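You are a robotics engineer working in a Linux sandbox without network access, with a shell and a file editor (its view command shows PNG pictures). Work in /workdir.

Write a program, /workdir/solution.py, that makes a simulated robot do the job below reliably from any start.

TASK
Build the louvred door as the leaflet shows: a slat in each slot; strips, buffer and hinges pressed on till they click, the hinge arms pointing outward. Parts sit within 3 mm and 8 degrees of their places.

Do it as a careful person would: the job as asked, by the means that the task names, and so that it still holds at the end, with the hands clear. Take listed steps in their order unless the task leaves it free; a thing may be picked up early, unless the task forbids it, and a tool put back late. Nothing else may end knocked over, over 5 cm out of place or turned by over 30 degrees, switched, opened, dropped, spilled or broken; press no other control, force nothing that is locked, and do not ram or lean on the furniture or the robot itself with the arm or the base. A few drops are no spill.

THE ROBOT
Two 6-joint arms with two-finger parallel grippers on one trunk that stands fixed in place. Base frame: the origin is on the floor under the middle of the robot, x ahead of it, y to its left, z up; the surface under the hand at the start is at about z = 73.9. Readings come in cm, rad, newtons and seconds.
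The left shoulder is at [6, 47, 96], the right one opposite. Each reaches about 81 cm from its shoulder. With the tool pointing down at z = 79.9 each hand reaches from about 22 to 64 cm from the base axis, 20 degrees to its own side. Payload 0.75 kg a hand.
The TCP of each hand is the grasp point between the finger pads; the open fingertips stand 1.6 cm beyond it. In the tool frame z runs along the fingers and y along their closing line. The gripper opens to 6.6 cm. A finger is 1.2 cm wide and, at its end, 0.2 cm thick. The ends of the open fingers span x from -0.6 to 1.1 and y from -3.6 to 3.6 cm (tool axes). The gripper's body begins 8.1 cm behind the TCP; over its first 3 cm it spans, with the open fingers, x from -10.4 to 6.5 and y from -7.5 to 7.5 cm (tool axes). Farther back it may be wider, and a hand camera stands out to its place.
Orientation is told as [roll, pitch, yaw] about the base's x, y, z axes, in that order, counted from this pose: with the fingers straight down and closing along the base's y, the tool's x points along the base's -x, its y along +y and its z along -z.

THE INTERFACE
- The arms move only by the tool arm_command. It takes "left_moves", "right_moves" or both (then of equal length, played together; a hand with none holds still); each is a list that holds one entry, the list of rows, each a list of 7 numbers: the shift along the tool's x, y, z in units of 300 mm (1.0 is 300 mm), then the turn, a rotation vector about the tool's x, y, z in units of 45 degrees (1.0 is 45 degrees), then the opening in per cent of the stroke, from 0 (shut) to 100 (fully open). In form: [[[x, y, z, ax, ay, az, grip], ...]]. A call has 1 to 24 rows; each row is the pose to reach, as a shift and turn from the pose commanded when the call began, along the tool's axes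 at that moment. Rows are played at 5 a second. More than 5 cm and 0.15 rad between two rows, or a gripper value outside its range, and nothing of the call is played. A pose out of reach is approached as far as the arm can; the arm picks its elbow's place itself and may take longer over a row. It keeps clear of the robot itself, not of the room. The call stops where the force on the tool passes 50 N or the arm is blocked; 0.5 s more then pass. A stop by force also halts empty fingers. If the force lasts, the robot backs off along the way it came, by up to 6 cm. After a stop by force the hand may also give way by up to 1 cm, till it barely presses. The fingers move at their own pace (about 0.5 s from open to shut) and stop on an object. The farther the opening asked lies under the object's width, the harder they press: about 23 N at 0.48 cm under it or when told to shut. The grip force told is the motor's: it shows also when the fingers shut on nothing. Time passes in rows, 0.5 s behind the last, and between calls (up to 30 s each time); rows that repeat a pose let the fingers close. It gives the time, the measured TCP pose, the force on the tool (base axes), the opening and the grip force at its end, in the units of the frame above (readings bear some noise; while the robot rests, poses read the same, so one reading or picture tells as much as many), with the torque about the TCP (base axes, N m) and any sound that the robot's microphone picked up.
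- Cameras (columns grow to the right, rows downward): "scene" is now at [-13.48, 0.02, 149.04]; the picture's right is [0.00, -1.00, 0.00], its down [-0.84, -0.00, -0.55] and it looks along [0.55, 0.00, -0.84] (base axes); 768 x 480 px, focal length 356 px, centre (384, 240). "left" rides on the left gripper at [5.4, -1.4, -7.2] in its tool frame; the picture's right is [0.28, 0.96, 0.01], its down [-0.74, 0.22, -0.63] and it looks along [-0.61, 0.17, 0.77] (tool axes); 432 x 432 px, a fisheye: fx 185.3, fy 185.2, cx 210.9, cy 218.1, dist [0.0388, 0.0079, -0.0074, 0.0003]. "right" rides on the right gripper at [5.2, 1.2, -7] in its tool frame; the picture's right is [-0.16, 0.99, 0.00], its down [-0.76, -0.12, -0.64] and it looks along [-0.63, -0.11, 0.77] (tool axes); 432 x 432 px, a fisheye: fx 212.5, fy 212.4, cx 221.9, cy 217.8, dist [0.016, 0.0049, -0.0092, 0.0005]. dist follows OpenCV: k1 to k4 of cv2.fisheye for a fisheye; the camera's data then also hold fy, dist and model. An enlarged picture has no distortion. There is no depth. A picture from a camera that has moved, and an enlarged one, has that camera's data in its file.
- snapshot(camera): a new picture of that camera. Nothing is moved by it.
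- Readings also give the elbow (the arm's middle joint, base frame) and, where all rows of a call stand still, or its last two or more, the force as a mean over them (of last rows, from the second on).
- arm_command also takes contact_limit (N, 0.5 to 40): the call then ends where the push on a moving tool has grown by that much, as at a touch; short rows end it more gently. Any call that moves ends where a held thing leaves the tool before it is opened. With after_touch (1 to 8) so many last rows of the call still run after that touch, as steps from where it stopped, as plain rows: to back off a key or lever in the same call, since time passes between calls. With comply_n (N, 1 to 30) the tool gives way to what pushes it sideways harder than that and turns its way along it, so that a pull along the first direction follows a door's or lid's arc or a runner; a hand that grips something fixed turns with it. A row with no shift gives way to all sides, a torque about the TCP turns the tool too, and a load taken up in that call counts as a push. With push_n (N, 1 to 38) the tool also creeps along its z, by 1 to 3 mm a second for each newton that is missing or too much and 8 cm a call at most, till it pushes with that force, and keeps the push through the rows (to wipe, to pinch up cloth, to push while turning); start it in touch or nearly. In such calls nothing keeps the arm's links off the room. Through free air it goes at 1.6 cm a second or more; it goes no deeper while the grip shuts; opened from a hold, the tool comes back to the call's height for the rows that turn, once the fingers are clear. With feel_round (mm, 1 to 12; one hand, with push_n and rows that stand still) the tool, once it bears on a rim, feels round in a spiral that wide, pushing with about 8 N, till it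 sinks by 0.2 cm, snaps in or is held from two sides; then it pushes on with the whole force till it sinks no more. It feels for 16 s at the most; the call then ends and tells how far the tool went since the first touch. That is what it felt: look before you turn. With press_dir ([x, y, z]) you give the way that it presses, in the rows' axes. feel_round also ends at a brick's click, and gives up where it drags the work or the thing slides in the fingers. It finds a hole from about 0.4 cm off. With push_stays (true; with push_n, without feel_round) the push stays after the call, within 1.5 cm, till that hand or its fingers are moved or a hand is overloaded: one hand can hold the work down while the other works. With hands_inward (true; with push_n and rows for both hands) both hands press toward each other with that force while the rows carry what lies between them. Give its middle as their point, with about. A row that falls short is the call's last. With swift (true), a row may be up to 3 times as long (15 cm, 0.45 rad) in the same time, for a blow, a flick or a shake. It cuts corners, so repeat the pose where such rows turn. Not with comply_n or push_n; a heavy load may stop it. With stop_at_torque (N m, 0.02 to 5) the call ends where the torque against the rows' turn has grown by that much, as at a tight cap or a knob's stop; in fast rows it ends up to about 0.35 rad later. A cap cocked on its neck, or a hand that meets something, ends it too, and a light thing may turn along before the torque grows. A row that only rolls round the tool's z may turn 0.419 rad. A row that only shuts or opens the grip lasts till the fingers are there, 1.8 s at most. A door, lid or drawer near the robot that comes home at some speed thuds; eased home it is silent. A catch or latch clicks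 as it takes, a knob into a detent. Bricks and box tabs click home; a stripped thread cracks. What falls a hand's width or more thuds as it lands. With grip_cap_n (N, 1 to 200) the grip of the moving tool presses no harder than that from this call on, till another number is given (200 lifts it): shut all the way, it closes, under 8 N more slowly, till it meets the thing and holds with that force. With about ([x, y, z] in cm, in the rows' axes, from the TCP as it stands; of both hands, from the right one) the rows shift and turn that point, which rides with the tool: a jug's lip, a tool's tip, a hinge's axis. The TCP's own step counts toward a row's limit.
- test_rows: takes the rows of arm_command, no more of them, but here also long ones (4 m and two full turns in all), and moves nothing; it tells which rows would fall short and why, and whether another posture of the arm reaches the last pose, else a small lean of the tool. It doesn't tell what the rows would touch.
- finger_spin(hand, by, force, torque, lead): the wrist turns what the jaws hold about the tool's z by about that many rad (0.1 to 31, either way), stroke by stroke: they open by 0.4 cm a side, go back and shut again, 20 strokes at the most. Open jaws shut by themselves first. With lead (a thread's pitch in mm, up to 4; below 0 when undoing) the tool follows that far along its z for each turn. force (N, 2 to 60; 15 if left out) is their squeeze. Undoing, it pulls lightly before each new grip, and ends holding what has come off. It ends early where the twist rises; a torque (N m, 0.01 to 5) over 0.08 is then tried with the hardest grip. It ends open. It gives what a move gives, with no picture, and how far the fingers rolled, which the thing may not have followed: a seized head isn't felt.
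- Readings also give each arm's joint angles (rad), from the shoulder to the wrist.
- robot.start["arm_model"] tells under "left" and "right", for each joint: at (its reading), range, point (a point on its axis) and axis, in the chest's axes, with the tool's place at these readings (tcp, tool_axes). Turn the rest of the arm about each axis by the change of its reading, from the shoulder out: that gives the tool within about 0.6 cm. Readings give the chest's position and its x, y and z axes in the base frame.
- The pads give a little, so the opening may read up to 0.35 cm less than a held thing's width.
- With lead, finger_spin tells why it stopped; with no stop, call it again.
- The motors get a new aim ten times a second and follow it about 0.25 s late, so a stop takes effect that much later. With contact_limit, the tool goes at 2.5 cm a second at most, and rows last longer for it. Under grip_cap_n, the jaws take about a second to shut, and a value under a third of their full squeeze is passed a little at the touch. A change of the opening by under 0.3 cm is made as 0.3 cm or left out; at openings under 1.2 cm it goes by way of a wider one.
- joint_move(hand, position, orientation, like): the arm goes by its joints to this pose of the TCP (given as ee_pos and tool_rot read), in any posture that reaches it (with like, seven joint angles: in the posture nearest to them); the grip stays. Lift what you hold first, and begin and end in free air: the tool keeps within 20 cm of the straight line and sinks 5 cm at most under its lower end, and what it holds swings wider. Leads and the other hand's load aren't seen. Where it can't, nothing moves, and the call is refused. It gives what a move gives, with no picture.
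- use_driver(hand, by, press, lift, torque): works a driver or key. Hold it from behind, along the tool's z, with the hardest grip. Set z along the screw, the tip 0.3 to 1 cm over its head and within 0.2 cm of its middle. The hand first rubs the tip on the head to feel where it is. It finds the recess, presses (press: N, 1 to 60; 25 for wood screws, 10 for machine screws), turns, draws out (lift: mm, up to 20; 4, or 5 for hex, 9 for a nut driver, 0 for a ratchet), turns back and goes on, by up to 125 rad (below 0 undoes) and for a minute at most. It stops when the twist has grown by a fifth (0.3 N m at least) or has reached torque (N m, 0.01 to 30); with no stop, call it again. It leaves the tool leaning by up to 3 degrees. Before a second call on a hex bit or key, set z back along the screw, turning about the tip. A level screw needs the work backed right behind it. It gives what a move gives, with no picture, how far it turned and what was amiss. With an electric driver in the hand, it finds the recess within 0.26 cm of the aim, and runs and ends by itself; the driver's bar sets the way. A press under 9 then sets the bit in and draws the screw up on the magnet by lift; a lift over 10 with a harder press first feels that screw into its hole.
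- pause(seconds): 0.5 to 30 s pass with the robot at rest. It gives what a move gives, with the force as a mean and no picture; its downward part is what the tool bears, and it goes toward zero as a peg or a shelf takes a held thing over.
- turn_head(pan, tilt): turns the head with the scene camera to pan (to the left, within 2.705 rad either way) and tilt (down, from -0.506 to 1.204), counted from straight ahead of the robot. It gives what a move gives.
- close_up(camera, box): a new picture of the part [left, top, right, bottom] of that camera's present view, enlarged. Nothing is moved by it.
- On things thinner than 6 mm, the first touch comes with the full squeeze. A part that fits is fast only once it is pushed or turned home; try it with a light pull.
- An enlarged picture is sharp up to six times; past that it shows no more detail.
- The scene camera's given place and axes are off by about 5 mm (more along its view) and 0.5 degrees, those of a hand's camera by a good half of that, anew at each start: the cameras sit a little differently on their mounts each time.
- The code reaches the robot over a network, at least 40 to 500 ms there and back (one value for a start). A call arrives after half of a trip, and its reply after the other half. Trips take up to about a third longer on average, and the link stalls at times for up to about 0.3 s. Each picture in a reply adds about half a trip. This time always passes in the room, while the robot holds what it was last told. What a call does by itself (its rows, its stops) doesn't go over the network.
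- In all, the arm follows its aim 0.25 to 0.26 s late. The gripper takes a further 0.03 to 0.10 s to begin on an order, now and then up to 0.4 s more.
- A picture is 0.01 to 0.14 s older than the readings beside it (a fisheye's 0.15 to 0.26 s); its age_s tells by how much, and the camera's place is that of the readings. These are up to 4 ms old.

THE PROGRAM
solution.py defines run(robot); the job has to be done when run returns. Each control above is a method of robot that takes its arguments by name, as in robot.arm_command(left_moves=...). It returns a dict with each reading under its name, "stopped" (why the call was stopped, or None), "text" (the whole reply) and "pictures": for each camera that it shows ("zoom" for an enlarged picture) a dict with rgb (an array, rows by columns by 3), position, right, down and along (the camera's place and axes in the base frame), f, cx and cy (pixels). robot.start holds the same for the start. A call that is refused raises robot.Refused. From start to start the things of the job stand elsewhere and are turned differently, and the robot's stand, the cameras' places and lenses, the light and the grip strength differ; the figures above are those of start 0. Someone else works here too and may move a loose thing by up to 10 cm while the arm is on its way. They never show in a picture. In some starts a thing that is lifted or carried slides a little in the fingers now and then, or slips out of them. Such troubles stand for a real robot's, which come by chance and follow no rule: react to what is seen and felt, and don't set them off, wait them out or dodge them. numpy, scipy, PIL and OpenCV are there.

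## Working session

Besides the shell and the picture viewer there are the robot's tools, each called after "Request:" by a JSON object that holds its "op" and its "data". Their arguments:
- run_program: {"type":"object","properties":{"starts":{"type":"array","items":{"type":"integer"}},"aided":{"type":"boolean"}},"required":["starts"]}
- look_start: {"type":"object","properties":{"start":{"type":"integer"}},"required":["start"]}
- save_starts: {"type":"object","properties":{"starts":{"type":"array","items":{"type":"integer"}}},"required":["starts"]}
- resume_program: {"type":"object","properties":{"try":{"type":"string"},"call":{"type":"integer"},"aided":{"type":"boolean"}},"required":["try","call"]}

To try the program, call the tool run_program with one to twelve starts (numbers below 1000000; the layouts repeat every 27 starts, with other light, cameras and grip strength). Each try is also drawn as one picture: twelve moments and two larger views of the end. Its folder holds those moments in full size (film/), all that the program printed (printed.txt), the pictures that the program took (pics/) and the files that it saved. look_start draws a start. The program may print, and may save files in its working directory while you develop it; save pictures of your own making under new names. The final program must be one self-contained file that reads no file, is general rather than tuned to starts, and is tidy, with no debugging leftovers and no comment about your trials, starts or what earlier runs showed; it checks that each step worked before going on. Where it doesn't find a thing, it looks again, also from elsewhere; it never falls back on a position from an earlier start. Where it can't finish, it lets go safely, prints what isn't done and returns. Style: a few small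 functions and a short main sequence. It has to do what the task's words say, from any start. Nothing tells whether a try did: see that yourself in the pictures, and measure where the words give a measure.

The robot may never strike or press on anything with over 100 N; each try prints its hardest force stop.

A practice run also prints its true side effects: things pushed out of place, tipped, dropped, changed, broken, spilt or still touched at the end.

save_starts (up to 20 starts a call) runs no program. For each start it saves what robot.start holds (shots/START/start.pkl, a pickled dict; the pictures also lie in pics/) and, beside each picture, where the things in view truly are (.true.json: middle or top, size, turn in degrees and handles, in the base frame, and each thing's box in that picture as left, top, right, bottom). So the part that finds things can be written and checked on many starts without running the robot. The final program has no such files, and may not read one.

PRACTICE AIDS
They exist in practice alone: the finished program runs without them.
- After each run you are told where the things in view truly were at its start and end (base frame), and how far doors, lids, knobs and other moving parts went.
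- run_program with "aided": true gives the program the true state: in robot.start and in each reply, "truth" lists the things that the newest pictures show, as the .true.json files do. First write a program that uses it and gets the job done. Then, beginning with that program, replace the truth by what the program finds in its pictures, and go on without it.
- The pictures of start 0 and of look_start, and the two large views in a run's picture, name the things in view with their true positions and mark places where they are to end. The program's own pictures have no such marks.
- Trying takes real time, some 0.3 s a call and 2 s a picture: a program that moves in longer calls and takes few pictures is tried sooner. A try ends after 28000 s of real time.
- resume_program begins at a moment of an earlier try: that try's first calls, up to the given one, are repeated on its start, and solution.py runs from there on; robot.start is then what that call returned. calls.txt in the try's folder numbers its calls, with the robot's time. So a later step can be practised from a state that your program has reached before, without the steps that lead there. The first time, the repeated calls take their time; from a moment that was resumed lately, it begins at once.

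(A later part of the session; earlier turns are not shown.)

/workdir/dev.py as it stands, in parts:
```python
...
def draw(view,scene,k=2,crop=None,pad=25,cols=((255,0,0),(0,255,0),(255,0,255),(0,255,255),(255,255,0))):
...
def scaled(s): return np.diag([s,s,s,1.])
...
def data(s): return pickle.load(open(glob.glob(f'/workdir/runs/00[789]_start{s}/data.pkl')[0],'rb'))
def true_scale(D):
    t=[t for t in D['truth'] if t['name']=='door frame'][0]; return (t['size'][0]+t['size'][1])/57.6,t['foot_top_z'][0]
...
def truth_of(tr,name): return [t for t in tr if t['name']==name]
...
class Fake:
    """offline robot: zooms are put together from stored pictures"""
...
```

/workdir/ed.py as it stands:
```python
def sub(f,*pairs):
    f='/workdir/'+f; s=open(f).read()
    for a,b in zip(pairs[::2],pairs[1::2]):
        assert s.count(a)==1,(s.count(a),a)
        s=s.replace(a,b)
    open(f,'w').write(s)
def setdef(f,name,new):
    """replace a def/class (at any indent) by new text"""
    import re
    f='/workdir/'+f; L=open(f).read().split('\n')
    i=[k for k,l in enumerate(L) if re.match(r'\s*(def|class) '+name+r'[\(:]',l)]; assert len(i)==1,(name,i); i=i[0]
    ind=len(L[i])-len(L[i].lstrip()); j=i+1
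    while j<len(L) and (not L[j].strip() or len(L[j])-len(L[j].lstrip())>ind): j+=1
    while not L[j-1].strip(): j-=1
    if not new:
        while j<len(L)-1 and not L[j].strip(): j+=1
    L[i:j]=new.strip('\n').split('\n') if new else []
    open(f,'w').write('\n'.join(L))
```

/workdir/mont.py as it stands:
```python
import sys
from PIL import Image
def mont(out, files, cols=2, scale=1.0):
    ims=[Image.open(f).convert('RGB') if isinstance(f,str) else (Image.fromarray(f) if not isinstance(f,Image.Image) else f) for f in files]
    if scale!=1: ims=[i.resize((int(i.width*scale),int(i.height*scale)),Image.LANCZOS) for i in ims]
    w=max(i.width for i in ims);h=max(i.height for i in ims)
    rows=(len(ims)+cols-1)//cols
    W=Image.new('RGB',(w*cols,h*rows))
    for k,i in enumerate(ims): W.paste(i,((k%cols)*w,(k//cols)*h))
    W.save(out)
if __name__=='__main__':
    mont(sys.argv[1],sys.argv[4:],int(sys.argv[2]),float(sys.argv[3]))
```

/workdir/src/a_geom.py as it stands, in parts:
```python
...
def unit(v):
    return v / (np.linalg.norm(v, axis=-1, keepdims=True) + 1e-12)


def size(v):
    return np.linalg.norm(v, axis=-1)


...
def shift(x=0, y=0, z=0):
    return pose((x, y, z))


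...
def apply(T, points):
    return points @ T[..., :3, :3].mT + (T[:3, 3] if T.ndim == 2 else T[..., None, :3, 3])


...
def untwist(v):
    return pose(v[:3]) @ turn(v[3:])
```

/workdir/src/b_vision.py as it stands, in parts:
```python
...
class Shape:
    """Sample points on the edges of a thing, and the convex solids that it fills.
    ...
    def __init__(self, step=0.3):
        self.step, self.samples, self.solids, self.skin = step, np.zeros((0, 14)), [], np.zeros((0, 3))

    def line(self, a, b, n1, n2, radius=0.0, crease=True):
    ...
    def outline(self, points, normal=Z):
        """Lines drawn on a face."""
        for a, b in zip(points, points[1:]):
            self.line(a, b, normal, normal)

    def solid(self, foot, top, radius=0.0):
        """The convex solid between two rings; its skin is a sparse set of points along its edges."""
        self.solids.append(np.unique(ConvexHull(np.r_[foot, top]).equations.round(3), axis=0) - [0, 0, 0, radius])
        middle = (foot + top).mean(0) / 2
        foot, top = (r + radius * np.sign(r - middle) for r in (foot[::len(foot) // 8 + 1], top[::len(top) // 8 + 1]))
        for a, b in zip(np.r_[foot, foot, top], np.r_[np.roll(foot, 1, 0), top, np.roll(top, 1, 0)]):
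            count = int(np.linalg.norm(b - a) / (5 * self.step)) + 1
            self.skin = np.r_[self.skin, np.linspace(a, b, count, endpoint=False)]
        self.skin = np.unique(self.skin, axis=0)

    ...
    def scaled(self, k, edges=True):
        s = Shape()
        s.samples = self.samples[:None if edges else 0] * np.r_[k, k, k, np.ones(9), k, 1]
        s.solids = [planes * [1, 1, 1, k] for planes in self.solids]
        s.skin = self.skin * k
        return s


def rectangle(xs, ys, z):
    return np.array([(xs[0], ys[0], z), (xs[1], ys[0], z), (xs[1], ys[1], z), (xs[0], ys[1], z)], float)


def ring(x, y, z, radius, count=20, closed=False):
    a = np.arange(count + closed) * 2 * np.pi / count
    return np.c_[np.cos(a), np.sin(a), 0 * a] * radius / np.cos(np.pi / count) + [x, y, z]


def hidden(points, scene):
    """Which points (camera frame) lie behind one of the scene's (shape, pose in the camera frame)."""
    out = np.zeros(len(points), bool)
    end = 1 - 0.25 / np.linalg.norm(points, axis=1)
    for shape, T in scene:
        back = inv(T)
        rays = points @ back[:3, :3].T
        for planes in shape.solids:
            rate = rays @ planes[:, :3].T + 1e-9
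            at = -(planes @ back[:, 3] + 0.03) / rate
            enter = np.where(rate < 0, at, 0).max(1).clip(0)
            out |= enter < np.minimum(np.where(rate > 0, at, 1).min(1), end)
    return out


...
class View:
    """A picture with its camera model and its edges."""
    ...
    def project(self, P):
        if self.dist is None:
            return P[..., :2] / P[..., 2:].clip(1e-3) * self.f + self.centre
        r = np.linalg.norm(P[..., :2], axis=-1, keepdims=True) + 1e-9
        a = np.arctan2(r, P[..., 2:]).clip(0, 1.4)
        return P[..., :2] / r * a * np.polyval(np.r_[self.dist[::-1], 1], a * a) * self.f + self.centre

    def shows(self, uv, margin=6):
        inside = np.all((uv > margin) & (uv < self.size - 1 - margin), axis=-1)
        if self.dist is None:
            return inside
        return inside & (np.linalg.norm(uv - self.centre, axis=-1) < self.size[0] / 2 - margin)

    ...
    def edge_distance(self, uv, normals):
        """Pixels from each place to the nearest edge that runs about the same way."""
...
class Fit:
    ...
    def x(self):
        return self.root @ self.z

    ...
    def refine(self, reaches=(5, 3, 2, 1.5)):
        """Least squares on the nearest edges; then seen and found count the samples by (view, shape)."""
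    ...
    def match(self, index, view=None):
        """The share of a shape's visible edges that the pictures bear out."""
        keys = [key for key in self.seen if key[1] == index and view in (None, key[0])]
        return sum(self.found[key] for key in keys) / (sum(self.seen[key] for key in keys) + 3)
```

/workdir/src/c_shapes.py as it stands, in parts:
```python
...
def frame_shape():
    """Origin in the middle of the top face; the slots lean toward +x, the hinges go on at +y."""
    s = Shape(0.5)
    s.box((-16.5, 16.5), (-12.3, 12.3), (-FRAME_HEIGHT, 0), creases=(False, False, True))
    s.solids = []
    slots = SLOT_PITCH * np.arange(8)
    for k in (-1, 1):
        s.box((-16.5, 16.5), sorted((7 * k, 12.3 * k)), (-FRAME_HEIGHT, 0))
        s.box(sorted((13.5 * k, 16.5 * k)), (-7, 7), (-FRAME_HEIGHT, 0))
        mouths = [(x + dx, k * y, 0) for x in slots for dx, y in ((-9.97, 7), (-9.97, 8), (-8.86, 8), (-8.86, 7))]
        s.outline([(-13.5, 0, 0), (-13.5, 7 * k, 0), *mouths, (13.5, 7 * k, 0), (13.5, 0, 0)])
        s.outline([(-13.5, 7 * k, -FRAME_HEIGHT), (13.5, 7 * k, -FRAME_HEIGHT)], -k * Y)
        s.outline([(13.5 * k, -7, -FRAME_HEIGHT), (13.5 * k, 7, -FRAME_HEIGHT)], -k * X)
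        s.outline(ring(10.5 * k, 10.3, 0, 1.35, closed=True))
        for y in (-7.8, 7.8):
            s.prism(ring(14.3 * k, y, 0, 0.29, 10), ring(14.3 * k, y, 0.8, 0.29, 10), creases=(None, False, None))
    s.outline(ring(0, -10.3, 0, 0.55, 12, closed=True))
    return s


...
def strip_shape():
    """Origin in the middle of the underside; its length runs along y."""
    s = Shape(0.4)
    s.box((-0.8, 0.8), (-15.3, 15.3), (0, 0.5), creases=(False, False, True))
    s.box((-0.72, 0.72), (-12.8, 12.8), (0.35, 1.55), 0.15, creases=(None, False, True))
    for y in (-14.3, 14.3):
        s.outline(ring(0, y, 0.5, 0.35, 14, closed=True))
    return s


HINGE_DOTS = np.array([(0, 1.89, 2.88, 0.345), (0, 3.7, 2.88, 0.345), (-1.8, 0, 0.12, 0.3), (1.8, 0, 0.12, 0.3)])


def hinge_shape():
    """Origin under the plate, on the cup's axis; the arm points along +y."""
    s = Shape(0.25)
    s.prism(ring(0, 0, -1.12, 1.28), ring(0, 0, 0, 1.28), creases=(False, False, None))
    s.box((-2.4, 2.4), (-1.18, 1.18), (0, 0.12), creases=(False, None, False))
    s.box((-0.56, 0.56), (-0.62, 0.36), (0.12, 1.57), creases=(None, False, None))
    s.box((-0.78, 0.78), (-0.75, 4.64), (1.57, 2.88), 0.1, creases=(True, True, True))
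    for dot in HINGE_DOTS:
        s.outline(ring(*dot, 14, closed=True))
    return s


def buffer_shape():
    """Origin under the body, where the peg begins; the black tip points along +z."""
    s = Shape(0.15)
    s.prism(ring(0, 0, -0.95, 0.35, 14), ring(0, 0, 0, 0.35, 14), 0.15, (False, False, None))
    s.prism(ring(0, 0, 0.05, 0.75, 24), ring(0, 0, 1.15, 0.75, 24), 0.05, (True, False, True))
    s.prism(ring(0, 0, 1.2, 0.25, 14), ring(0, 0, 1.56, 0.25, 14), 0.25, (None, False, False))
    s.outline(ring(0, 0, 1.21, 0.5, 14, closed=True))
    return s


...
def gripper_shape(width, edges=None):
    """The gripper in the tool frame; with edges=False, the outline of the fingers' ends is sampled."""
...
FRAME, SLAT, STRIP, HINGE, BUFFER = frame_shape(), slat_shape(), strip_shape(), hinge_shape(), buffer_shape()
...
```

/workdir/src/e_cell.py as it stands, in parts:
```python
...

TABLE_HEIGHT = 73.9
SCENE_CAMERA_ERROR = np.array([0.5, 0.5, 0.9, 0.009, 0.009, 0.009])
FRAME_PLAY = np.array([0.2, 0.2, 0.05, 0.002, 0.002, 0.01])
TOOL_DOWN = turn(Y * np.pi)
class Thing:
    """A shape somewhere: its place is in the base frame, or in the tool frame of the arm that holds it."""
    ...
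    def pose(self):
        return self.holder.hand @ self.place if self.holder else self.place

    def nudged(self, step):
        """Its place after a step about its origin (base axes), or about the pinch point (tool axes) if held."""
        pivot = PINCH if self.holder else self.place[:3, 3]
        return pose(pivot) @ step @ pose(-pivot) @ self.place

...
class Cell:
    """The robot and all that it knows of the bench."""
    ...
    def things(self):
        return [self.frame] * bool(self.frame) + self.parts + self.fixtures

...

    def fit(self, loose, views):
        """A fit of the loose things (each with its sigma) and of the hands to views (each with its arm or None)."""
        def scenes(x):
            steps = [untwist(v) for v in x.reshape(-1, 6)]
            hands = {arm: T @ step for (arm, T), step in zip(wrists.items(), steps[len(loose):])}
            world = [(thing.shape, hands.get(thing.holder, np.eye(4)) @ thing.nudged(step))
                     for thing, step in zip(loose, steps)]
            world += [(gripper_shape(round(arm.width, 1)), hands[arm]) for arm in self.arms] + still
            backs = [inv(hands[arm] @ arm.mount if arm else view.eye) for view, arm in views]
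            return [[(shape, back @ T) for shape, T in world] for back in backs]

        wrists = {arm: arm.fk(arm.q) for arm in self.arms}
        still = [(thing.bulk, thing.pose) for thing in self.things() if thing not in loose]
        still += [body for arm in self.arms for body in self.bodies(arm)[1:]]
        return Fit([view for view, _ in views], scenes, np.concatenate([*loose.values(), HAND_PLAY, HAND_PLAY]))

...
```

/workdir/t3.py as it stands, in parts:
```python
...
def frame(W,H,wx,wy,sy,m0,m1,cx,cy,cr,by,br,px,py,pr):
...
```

```bash
cd /workdir && python - <<'E'
from ed import *
sub('src/b_vision.py',
'''        self.step, self.samples, self.solids, self.skin = step, np.zeros((0, 14)), [], np.zeros((0, 3))
''','''        self.step, self.samples, self.solids = step, np.zeros((0, 14)), []
        self.skin, self.dots = np.zeros((0, 3)), np.zeros((0, 3))
''',
'''    def solid(self''','''    def dot(self, x, y, z, radius):
        """A black disc on a top face."""
        self.outline(ring(x, y, z, radius, 14, closed=True))
        self.dots = np.r_[self.dots, [(x, y, z)]]

    def solid(self''',
's.skin = self.skin * k','s.skin, s.dots = self.skin * k, self.dots * k',
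'def hidden(points, scene):','def hidden(points, scene, grown=-0.03):',
'(planes @ back[:, 3] + 0.03)','(planes @ back[:, 3] - grown)',
'''    def shows(self''','''    def rays(self, uv):
        """Directions in the base frame."""
        xy = (uv - self.centre) / self.f
        r = size(xy)[..., None] + 1e-9
        angles = np.linspace(0, 1.4, 200)
        a = np.arctan(r) if self.dist is None else np.interp(r, angles * np.polyval(np.r_[self.dist[::-1], 1], angles ** 2), angles)
        return np.concatenate([xy / r * np.sin(a), np.cos(a)], -1) @ self.eye[:3, :3].T

    def ground(self, uv, height):
        """Where the pixels' rays come down to a height."""
        rays = self.rays(uv)
        return self.eye[:3, 3] + rays * ((height - self.eye[2, 3]) / rays[..., 2].clip(None, -0.05))[..., None]

    def pixels(self, points):
        return self.project(apply(inv(self.eye), points))

    def at(self, image, uv):
        ij = np.round(uv).astype(int).clip(0, self.size - 1)
        return image[ij[..., 1], ij[..., 0]]

    @functools.cached_property
    def paints(self):
        """How well each pixel suits each paint (0 to 1), judged against the warm colour of the bench."""
        def ramp(v, lo, hi):
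            return ((v - lo) / (hi - lo)).clip(0, 1)

        cool = self.tone[..., 2] - self.tone[..., 0]
        bench = np.median(self.tone[cool < np.quantile(cool, 0.4)], 0)
        hue, bench_hue = self.tone - self.tone.mean(2, keepdims=True), bench - bench.mean()
        pale, light = size(hue - bench_hue) / size(bench_hue), self.tone[..., 2] - bench[2]
        blue = ramp(cool, 0.15, 0.3)
        return {"blue": blue, "white": ramp(pale, 0.3, 0.5) * ramp(light, 0.15, 0.35) * (1 - blue),
                "grey": ramp(pale, 0.55, 0.8) * (1 - blue), "steel": ramp(pale, -0.2, 0.3) * (1 - blue),
                "wood": ramp(size(hue) / size(bench_hue), 0.55, 0.75) * (cool < 0)}

    @functools.cached_property
    def segments(self):
        """Straight edges, as pairs of pixels."""
        channels = (110 * (self.tone.mean(2) - 3.6), 128 + 120 * (self.tone[..., 2] - self.tone[..., 0]))
        found = [cv2.createLineSegmentDetector(quant=1.0).detect(c.clip(0, 255).astype(np.uint8))[0] for c in channels]
        return np.concatenate([np.zeros((0, 2, 2))] + [f.reshape(-1, 2, 2) for f in found if f is not None])

    def shows(self''')
sub('src/c_shapes.py',
'    s.outline(ring(0, -10.3, 0, 0.55, 12, closed=True))','    s.dot(0, -10.3, 0, 0.55)',
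'        s.outline(ring(0, y, 0.5, 0.35, 14, closed=True))','        s.dot(0, y, 0.5, 0.35)',
'''HINGE_DOTS = np.array([(0, 1.89, 2.88, 0.345), (0, 3.7, 2.88, 0.345), (-1.8, 0, 0.12, 0.3), (1.8, 0, 0.12, 0.3)])


''','',
'''    for dot in HINGE_DOTS:
        s.outline(ring(*dot, 14, closed=True))
''','''    for dot in ((0, 1.89, 2.88, 0.345), (0, 3.7, 2.88, 0.345), (-1.8, 0, 0.12, 0.3), (1.8, 0, 0.12, 0.3)):
        s.dot(*dot)
''',
'''    s.outline(ring(0, 0, 1.21, 0.5, 14, closed=True))
''','''    s.outline(ring(0, 0, 1.21, 0.5, 14, closed=True))
    s.dots = np.array([(0, 0, 1.7)])
''',
'LINK = ','''HOLDER = Shape(0.5).box((-3.5, 3.5), (-13.5, 13.5), (-0.85, 0.85), creases=(True, False, True))
RACK = Shape(0.5).box((-12.2, 12.2), (-6, 6), (0, 2))
LINK = ''')
setdef('src/e_cell.py','zoom','''
    def close_up(self, left, top, width):
        box = [round(v) for v in (left, top, left + width, top + width / 1.6)]
        return self.robot.close_up(camera="scene", box=box)["pictures"]["zoom"]

    def scene_view(self, picture):
        view = View(picture)
        view.eye = self.camera_fix @ view.told
        return view

    def zoom(self, points):
        """An enlarged scene picture that holds these points."""
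        uv = self.overview.pixels(points)
        half = np.array([1.6, 1]) * np.clip((np.ptp(uv, axis=0) / [1.6, 1]).max() / 2 + 4, 40, 240)
        middle = np.clip((uv.min(0) + uv.max(0)) / 2, half, self.overview.size - half)
        return self.scene_view(self.close_up(*middle - half, 2 * half[0]))

    def panorama(self):
        """The whole work area, put together from enlarged scene pictures."""
        uv = self.overview.pixels(rectangle(*WORK_AREA.T, self.table))
        width = 8 * min(np.ceil(np.ptp(uv[:, 0]) / 24), self.overview.size[0] // 24)
        whole = np.array([3 * width, 2 * width / 1.6])
        left, top = np.round(np.clip((uv.min(0) + uv.max(0) - whole) / 2 - [0, 25], 0, self.overview.size - whole))
        tiles = [[self.close_up(left + i * width, top + j * width / 1.6, width) for i in range(3)] for j in range(2)]
        return self.scene_view({**tiles[0][0], "rgb": np.vstack([np.hstack([t["rgb"] for t in row]) for row in tiles])})
''')
sub('src/e_cell.py','TABLE_HEIGHT = 73.9\n','TABLE_HEIGHT = 73.9\nWORK_AREA = np.array([(17, -66), (78, 66)])\n')
E
cat > src/g_find.py <<'E'
# ---------------------------------------------------------------- finding things

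# For each thing: its paint, how long its straight edges show, and which of its directions may point down.
LOOKS = {
    "frame": ("white", (8, 38), [-Z]),
    "holder": ("wood", (5, 31), [-Z, X]),
    "slat": ("blue", (4, 18), [-Z, X]),
    "strip": ("white", (6, 34), [-Z, X, Z]),
    "hinge": ("steel", (1.2, 6.5), [-Z, (0, 0.625, -0.78), (0.3, 0.57, -0.77), (-0.3, 0.57, -0.77),
                                    (0.86, 0, 0.5), (-0.86, 0, 0.5), Z, (0, -0.98, 0.19)]),
    "buffer": ("grey", (0.5, 3.2), [X]),
}
FOUND_PLAY = np.array([0.4, 0.4, 0.1, 0.03, 0.03, 0.06])
RACK_FLOOR = 0.8


def guesses(view, shape, down, level, segments):
    """Poses of a shape resting at a level, such that one of its long edges runs along one of the segments."""
    R = Rotation.align_vectors(-Z, down)[0].as_matrix()
    P, along = shape.samples[:, :3] @ R.T, shape.samples[:, 3:6] @ R.T
    _, line, count = np.unique(np.c_[np.cross(P, along), along].round(2), axis=0, return_inverse=True, return_counts=True)
    usable = np.flatnonzero((count[line] > 0.6 * count.max()) & (np.abs(along[:, 2]) < 0.8))
    i, j = (index.ravel() for index in np.meshgrid(np.arange(len(segments)), usable[::len(usable) // 250 + 1]))
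    points = view.ground(segments.mean(1)[i], level + P[j, 2] - np.min(shape.skin @ R[2]))
    plane = np.cross(*view.rays(segments).swapaxes(0, 1))[i]
    heading = np.arctan2(plane[:, 1], plane[:, 0]) - np.arctan2(along[j, 1], along[j, 0])
    swing = np.arccos(np.clip(-plane[:, 2] * along[j, 2] / size(plane[:, :2]) / size(along[j, :2]), -1, 1))
    j, points = np.r_[j, j], np.r_[points, points]
    poses = np.tile(np.eye(4), (len(j), 1, 1))
    poses[:, :3, :3] = Rotation.from_rotvec(np.outer(np.r_[heading + swing, heading - swing], Z)).as_matrix() @ R
    poses[:, :3, 3] = points - np.einsum("nij,nj->ni", poses[:, :3, :3], shape.samples[j, :3])
    sight = np.einsum("nij,ni->nj", poses[:, :3, :3], view.eye[:3, 3] - points)
    return poses[np.sum(sight * shape.samples[j, 6:9], 1) * np.sum(sight * shape.samples[j, 9:12], 1) < 0]


def painted(view, shape, paint, poses):
    """How well the colours suit a shape at each of these poses."""
    rims = shape.samples[size(shape.samples[:, 6:9] - shape.samples[:, 9:12]) > 0.1]
    rims = rims[np.linspace(0, len(rims) - 1, 24).astype(int)]
    T = inv(view.eye) @ poses
    spots = view.project(apply(T, rims[:, :3] - (0.25 - rims[:, 12:13]) * unit(rims[:, 6:9] + rims[:, 9:12])))
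    share = view.at(view.paints[paint], spots).mean(1)
    if not len(shape.dots):
        return share
    darker = view.at(view.tone, spots).mean((1, 2))[:, None] - view.at(view.tone, view.project(apply(T, shape.dots))).mean(2)
    facing = (4 * -np.sum(T[:, :3, 2] * unit(T[:, :3, 3]), 1) + 4 * (paint == "grey")).clip(0, 1)
    return share * (0.9 + facing * (0.4 * (darker / 0.2).clip(0, 1).mean(1) - 0.3))


def outlined(view, shape, poses):
    """How well the edges suit a shape at each of these poses, as if nothing hid it."""
    samples = shape.samples[RANDOM.permutation(len(shape.samples))[:160]]
    T = inv(view.eye) @ poses
    f1, f2 = (inv(T)[:, :3, 3] @ n.T - np.sum(n * samples[:, :3], 1) for n in (samples[:, 6:9], samples[:, 9:12]))
    i, j = np.nonzero((f1 * f2 < 0) | ((f1 > 0) & (samples[:, 13] > 0)))
    P = np.einsum("nij,nj->ni", T[i, :3, :3], samples[j, :3]) + T[i, :3, 3]
    uv = view.project(P)
    along = view.project(P + 0.01 * np.einsum("nij,nj->ni", T[i, :3, :3], samples[j, 3:6])) - uv
    near = 1 / (1 + (view.edge_distance(uv, along[:, ::-1] * [1, -1]) / 2.5) ** 2)
    return np.bincount(i, near, len(T)) / (np.bincount(i, minlength=len(T)) + 1)


def candidates(cell, view, name, shape, count, levels=(0,), ignore=()):
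    """The likeliest poses of a thing in a view, leaving out the edges of the things to ignore."""
    paint, (shortest, longest), downs = LOOKS[name]
    ends = view.ground(view.segments, cell.table + 0.3)
    middles, lengths = ends.mean(1), size(ends[:, 0] - ends[:, 1])
    keep = (lengths > shortest) & (lengths < longest) & np.all(middles[:, :2].clip(*WORK_AREA) == middles[:, :2], 1)
    keep &= ~hidden(apply(inv(view.eye), middles), [(t.bulk, inv(view.eye) @ t.pose) for t in ignore], 0.3)
    poses, scores, best = np.zeros((0, 4, 4)), np.zeros(0), []
    for down, level in itertools.product(downs if keep.any() else (), levels):
        level += RACK_FLOOR * (name == "slat" and down is downs[0])
        more = guesses(view, shape, down, cell.table + level, view.segments[keep])
        colours = painted(view, shape, paint, more)
        good = np.argsort(-colours)[:min(6000, np.sum(colours > 0.3))]
        poses, scores = np.r_[poses, more[good]], np.r_[scores, colours[good] * outlined(view, shape, more[good])]
    points = apply(poses, shape.skin.mean(0)[None])[:, 0]
    while len(best) < count and np.any(scores > 0.1):
        i = np.argmax(scores)
        best.append(poses[i])
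        apart = size(points - points[i])
        axes = np.sum(poses[:, :3, :3] * poses[i, :3, :3], 1)
        alike = axes[:, 2] > 0.9 if name == "buffer" else (axes if name in ("hinge", "frame") else np.abs(axes)).min(1) > 0.97
        scores = scores * np.where(apart < 2.5, np.where(alike & (apart < 0.15 * longest), 0, 0.9), 1)
    return best


def settle(cell, name, thing, views, play=FOUND_PLAY):
    """Fits a thing that may lie about there, and tells how well it then suits the views."""
    fit = cell.fit({thing: play}, views, hands=False).refine()
    thing.place = thing.nudged(untwist(fit.x[:6]))
    colours = max(painted(view, thing.shape, LOOKS[name][0], thing.pose[None])[0] for view, _ in views)
    return fit.match(0) * colours


E
python - <<'E'
from ed import *
sub('src/e_cell.py','def fit(self, loose, views):','def fit(self, loose, views, hands=True):',
'''            steps = [untwist(v) for v in x.reshape(-1, 6)]
            hands = {arm: T @ step for (arm, T), step in zip(wrists.items(), steps[len(loose):])}
            world = [(thing.shape, hands.get(thing.holder, np.eye(4)) @ thing.nudged(step))
                     for thing, step in zip(loose, steps)]
            world += [(gripper_shape(round(arm.width, 1)), hands[arm]) for arm in self.arms] + still
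            backs = [inv(hands[arm] @ arm.mount if arm else view.eye) for view, arm in views]
''','''            steps = [untwist(v) for v in x.reshape(-1, 6)] + [arm.trim for arm in self.arms]
            tools = {arm: T @ step for (arm, T), step in zip(wrists.items(), steps[len(loose):])}
            world = [(thing.shape, tools.get(thing.holder, np.eye(4)) @ thing.nudged(step))
                     for thing, step in zip(loose, steps)]
            world += [(gripper_shape(round(arm.width, 1)), tools[arm]) for arm in self.arms] + still
            backs = [inv(tools[arm] @ arm.mount if arm else view.eye) for view, arm in views]
''','[*loose.values(), HAND_PLAY, HAND_PLAY]','[*loose.values()] + [HAND_PLAY] * 2 * hands')
E
cat > t13.py <<'E'
from dev import *
TN=dict(frame='door frame',slat='louvre slat',strip='cover strip',hinge='door hinge',buffer='door buffer',holder='hinge holder')
for s in map(int,sys.argv[1:]):
    D=data(s); R=Fake(D); cell=Cell(R)
    for a in cell.arms: a.read=a.ik(shift(24,54*a.side,110)@TOOL_DOWN)
    cell.overview=View(D['scene']); k,z=true_scale(D); v=cell.panorama()
    print('start',s,v.size)
    for name,sh,n,c in (('frame',FRAME,1,4),('slat',SLAT,8,14),('strip',STRIP,2,6),('hinge',HINGE,2,12),('buffer',BUFFER,1,8),('holder',HOLDER,1,4)):
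        t0=time.time(); sh=sh.scaled(k); cell.table=z
        C=[Thing(sh,T) for T in candidates(cell,v,name,sh,c,ignore=cell.things())]; t1=time.time()
        q=[settle(cell,name,t,[(v,None)]) for t in C]
        tr=np.array([t['centre'] for t in truth_of(D['truth'],TN[name])]+[[0,0,0]])
        mid=(sh.skin.min(0)+sh.skin.max(0))/2
        ok=[size(tr-apply(t.pose,mid)) for t in C]
        print(' ',name,'%.1f %.1f'%(t1-t0,time.time()-t1),' '.join('%d%s'%(100*a,'abcdefghi'[d.argmin()] if d.min()<1.3 else '') for a,d in zip(q,ok)))
        cell.parts+=[C[i] for i in np.argsort(q)[::-1] if ok[i].min()<1.3]
E
python t13.py 0 4 10
```

```text
start 0 [2304  960]
  frame 0.9 0.1 80a 24 23 22
  slat 0.3 0.1 81 77 83h 74 81 82 82 58 34 68 63 57 53d 41
  strip 0.6 0.1 79b 73a 55 56 58 36
  hinge 2.4 0.1 79a 77b 48 51 39 49 54a 52 35 46 41 39
  buffer 0.1 0.1 87a 52 50 41 51 52 50 45
  holder 0.5 0.1 84 63 63 56
start 4 [2304  960]
  frame 0.7 0.1 71a 25 23 26
  slat 0.2 0.1 87f 85g 81e 66 64 77d 47 69 73c 21 36 52 45h 62
  strip 0.6 0.1 77a 62b 57 53 53 53
  hinge 2.1 0.1 79a 47 47 50 41 42 38 48 68b 43 46 41
  buffer 0.1 0.1 65a 51 56 48 50 31 46 53
  holder 0.4 0.1 71 49 56 53
start 10 [2304  960]
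  frame 0.7 0.1 67a 22 28 18
  slat 0.2 0.1 71 79 75 65 71 36a 59 61 50 59 42c 58 60 57
  strip 0.6 0.1 73b 69a 54 38 39 27
  hinge 2.4 0.1 67a 27 50 34 48 37 39 45 63b 44 38 31
  buffer 0.1 0.1 41 42 48 46 42 32a 41 53
  holder 0.4 0.1 87 66 66 67
```

```bash
cd /workdir && cat > t14.py <<'E'
from dev import *
ims=[]
for s in (0,10,11):
    D=data(s); R=Fake(D); cell=Cell(R)
    for a in cell.arms: a.read=a.ik(shift(24,54*a.side,110)@TOOL_DOWN)
    cell.overview=View(D['scene']); k,z=true_scale(D); v=cell.panorama(); cell.table=z; sh=SLAT.scaled(k)
    C=[Thing(sh,T) for T in candidates(cell,v,'slat',sh,8,ignore=cell.things())]
    q=[settle(cell,'slat',t,[(v,None)]) for t in C]
    print([(round(a,2),t.pose[:3,3].round(1).tolist()) for a,t in zip(q,C)])
    z=cell.zoom(np.concatenate([apply(t.pose,sh.skin) for t in C]))
    ims.append(draw(z,[(sh,inv(z.eye)@t.pose) for t in C],1))
mont('v/a.png',ims,3,.7)
E
python t14.py
```

```text
[(np.float64(0.84), [54.8, 20.2, 76.4]), (np.float64(0.74), [58.4, 22.6, 74.2]), (np.float64(0.81), [58.7, 29.3, 74.2]), (np.float64(0.77), [58.9, 25.8, 74.2]), (np.float64(0.34), [58.3, 40.8, 76.3]), (np.float64(0.81), [59.6, 32.4, 74.2]), (np.float64(0.59), [55.4, 23.3, 74.2]), (np.float64(0.82), [61.0, 38.9, 74.2])]
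[(np.float64(0.77), [39.3, 44.5, 74.5]), (np.float64(0.7), [39.9, 47.7, 74.5]), (np.float64(0.76), [38.3, 41.3, 74.5]), (np.float64(0.63), [37.3, 48.3, 74.5]), (np.float64(0.68), [38.0, 34.6, 74.5]), (np.float64(0.58), [37.0, 28.0, 74.5]), (np.float64(0.63), [35.5, 35.1, 74.5]), (np.float64(0.37), [36.8, 47.0, 76.6])]
[(np.float64(0.79), [45.3, 48.5, 73.7]), (np.float64(0.78), [44.1, 45.6, 73.7]), (np.float64(0.77), [42.7, 42.8, 73.7]), (np.float64(0.77), [42.0, 44.5, 75.8]), (np.float64(0.74), [41.8, 39.8, 73.7]), (np.float64(0.8), [43.3, 47.3, 75.8]), (np.float64(0.7), [40.5, 36.9, 73.7]), (np.float64(0.6), [38.7, 30.9, 73.7])]
```

View /workdir/v/a.png

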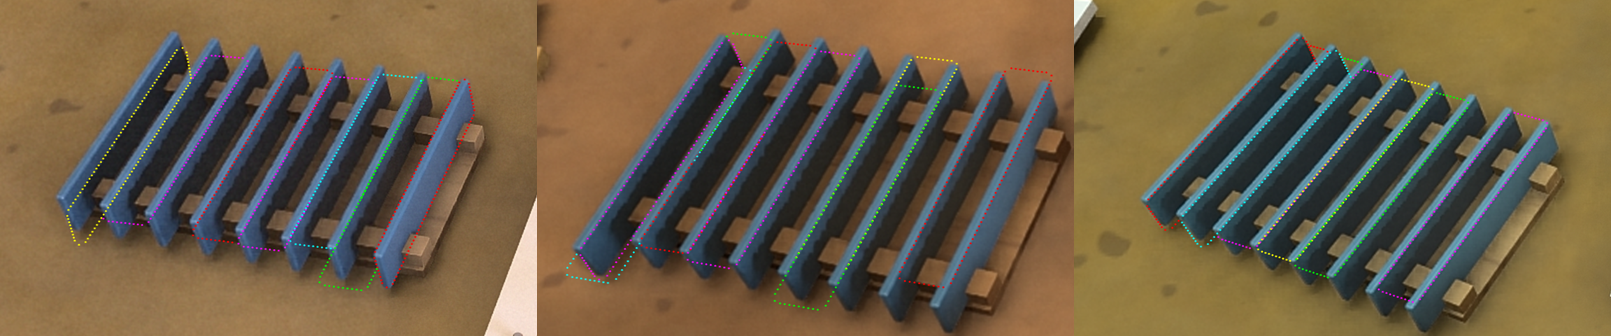

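```bash
cd /workdir && python - <<'E'
from ed import *
sub('src/g_find.py','''    "slat": ("blue", (4, 18), [-Z, X]),
''','''    "racked": ("blue", (4, 18), [-Z]),
    "slat": ("blue", (4, 18), [X]),
''','''        level += RACK_FLOOR * (name == "slat" and down is downs[0])
''','',
'''    P = np.einsum("nij,nj->ni", T[i, :3, :3], samples[j, :3]) + T[i, :3, 3]
''','''    P = np.einsum("nij,nj->ni", T[i, :3, :3], surface(samples)[j]) + T[i, :3, 3]
''','rims[:, :3] - (0.25 - rims[:, 12:13]) * unit(rims[:, 6:9] + rims[:, 9:12])','surface(rims, 0.25)',
'P, along = shape.samples[:, :3] @ R.T,','P, along = surface(shape.samples) @ R.T,',
'poses[:, :3, :3], shape.samples[j, :3])','poses[:, :3, :3], surface(shape.samples)[j])',
'def guesses(','''def surface(samples, depth=0.0):
    """The places of edge samples on the rounded surface, or that deep under it."""
    return samples[:, :3] + (samples[:, 12:13] - depth) * unit(samples[:, 6:9] + samples[:, 9:12])


def guesses(''')
sub('t13.py',"slat='louvre slat'","racked='louvre slat'","('slat',SLAT,8,14)","('racked',SLAT,8,14)","sh,c,ignore","sh,c,[.8*(name=='racked')],ignore")
E
python t13.py 0 1 2 3 4 5 6 7 > o1 & cd /workdir; python t13.py 8 9 10 11 12 13 14 > o2; wait; for n in frame racked strip hinge buffer holder; do cat o1 o2 | grep $n | nl -v0 -w2; done
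```

```text
 0	  frame 1.1 0.1 80a 24 23 22
 1	  frame 0.8 0.1 76a 36 28 24
 2	  frame 1.0 0.1 75a 26 24 26
 3	  frame 1.0 0.1 72a 26 25 28
 4	  frame 0.8 0.1 71a 26 23 34a
 5	  frame 0.8 0.1 63a 23 26 27
 6	  frame 0.8 0.1 73a 27 26 13
 7	  frame 0.8 0.1 71a 28 26 25
 8	  frame 1.1 0.1 85a 24 19 22
 9	  frame 0.9 0.1 75a 26 21 19
10	  frame 0.9 0.1 67a 22 28 18
11	  frame 0.9 0.1 73a 27 21 19
12	  frame 0.8 0.1 59a 27 18 22
13	  frame 0.9 0.1 70a 29 29 29
14	  frame 1.1 0.1 87a 30 20 43a
 0	  racked 0.2 0.1 83h 55g 55c 54e 53d 53f 49b 51a 58 47 38 30 36 33
 1	  racked 0.2 0.1 67h 52f 53d 51e 49g 54b 54c 52a 41 32 38 36 28 33
 2	  racked 0.1 0.1 76f 91e 77d 65g 61 74 66c 56 60 68 57 75 46 54h
 3	  racked 0.2 0.1 92e 83f 78c 95d 68b 84g 76 76 58 71 63 55 57 53a
 4	  racked 0.2 0.1 73d 65e 80c 62f 65b 59 56 65 61 49g 47 67 47 59
 5	  racked 0.2 0.2 52h 53a 46g 51d 51c 48f 48e 51b 32 34 33 34 30 30
 6	  racked 0.2 0.1 78h 55g 52 52 52c 45f 52b 53d 48e 50a 45 33 36 38
 7	  racked 0.1 0.1 53h 56b 55c 50g 50d 51e 51a 50f 34 37 32 31 34 31
 8	  racked 0.2 0.1 88h 68g 56f 60 59 53e 38 49 49d 45c 40b 43a 29 47
 9	  racked 0.2 0.1 80h 73 53 63 51 53 52 51 40 46 43 46 51 33
10	  racked 0.1 0.1 56h 47b 49d 50c 49a 48e 46f 43g 58 35 37 47 33 29
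11	  racked 0.3 0.1 76b 81a 78c 59 59h 60 57 45e 45f 51 44g 50 40 62
12	  racked 0.1 0.1 47h 42g 44b 43d 42c 42e 44f 42a 30 28 31 29 31 30
13	  racked 0.1 0.1 81h 63g 52f 55 58 43e 45d 44c 44 41b 44a 48 41 40
14	  racked 0.2 0.1 53d 54c 53b 53a 53e 51f 50g 44h 34 34 33 34 34 30
 0	  strip 0.7 0.1 72a 79b 63 54 58 50
 1	  strip 0.7 0.1 84a 72 70 80b 56 60
 2	  strip 0.9 0.1 76a 76b 51 46 53 55
 3	  strip 0.8 0.1 80b 79a 69 69 56 59
 4	  strip 0.9 0.1 63a 85b 56 53 52 55
 5	  strip 0.7 0.1 76a 71b 49 49 58 53
 6	  strip 0.7 0.1 50 49 66a 37 48 50
 7	  strip 0.7 0.1 76b 80a 49 47 55 55
 8	  strip 0.9 0.1 77b 85a 63 66 47 49
 9	  strip 1.1 0.1 72b 70a 47 48 49 26
10	  strip 0.7 0.1 69a 73b 53 38 39 39
11	  strip 0.8 0.1 79a 76b 56 47 57 55
12	  strip 0.6 0.1 83a 66b 62 60 53 54
13	  strip 0.8 0.1 87a 83 59 58 54 46
14	  strip 0.8 0.1 80b 86a 70 55 65 52
 0	  hinge 2.5 0.1 79a 77b 47 44 43 43 53 55a 46 41 41 29
 1	  hinge 3.0 0.2 73a 41 44 36 39 74b 44 39 52 48 39 32
 2	  hinge 3.0 0.2 78a 63b 52 44 46 48 43 44 49 48 39 55
 3	  hinge 3.1 0.2 80b 69a 46 55 48 56 50 43 52 44 51 50
 4	  hinge 3.0 0.2 79a 48 68b 43 48 46 42 46 47 45 37 39
 5	  hinge 2.6 0.2 77 54 49 70b 52 49 45 62 39 43 49 43
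 6	  hinge 3.2 0.1 83 65 55 44 45 49 51 43 40 54 43 46
 7	  hinge 2.1 0.1 72b 54 71a 50 48 57 45 44 49 59 41 44
 8	  hinge 3.0 0.2 80a 59b 54 41 53 52 41 38 55 37 44 46
 9	  hinge 3.7 0.1 60a 51 62b 42 39 40 49 50 49 42 45 36
10	  hinge 2.7 0.2 63b 64a 46 40 52 37 53 37 45 42 34 39
11	  hinge 2.7 0.2 82 76a 43 46 47 43 28 40 40 38 42 43
12	  hinge 2.7 0.1 41 39 47 45 59b 45 46 63a 45 38 45 53
13	  hinge 4.0 0.2 85 57 50 40 61 70 46 38 44 42 55 57
14	  hinge 2.6 0.2 80a 80b 40 38 43 38 40 43 35 44 40 48
 0	  buffer 0.1 0.1 86a 50 49 70 43 49 32 41
 1	  buffer 0.2 0.1 79a 51 48 48 43 40 40 56
 2	  buffer 0.2 0.1 47a 60 56 48 48 47 58 44
 3	  buffer 0.3 0.1 74a 48 55 50 63 37 64 31
 4	  buffer 0.2 0.1 65a 41 51 54 50 46 56 32
 5	  buffer 0.1 0.1 66a 37 43 54 39 40a 50 40
 6	  buffer 0.2 0.1 77a 58 34 26 51 45 37 42
 7	  buffer 0.1 0.1 79a 60 52 48 52 40 51 41
 8	  buffer 0.1 0.1 64a 32 32 40 33 44 52 29
 9	  buffer 0.2 0.1 65 64a 50 64 56 26 34 54
10	  buffer 0.1 0.1 42 42 49 40 46 42 45 48
11	  buffer 0.2 0.1 54 66a 50 54 47 55 50 54
12	  buffer 0.1 0.1 51 56a 57 48 43 51 56a 56
13	  buffer 0.3 0.1 64 60 63 52 54 57 44 50
14	  buffer 0.2 0.1 70a 61 61 52 50 36 28 39
 0	  holder 0.6 0.1 84 63 63 57
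 1	  holder 0.6 0.1 84 65 61 56
 2	  holder 0.6 0.1 83 65 60 59
 3	  holder 0.6 0.1 59 50 64a 50
 4	  holder 0.5 0.1 71 56 52 49
 5	  holder 0.5 0.1 81 60 56 56
 6	  holder 0.5 0.1 74 64 55 54
 7	  holder 0.4 0.1 74 51 51 46
 8	  holder 0.5 0.1 49 50 60 40
 9	  holder 0.5 0.1 79 63 57 56
10	  holder 0.5 0.1 87 66 66 67
11	  holder 0.4 0.1 80 57 54 45
12	  holder 0.5 0.1 74 61 52 53
13	  holder 0.6 0.0 90 65 66 63
14	  holder 0.5 0.1 86a 62 65 63
```

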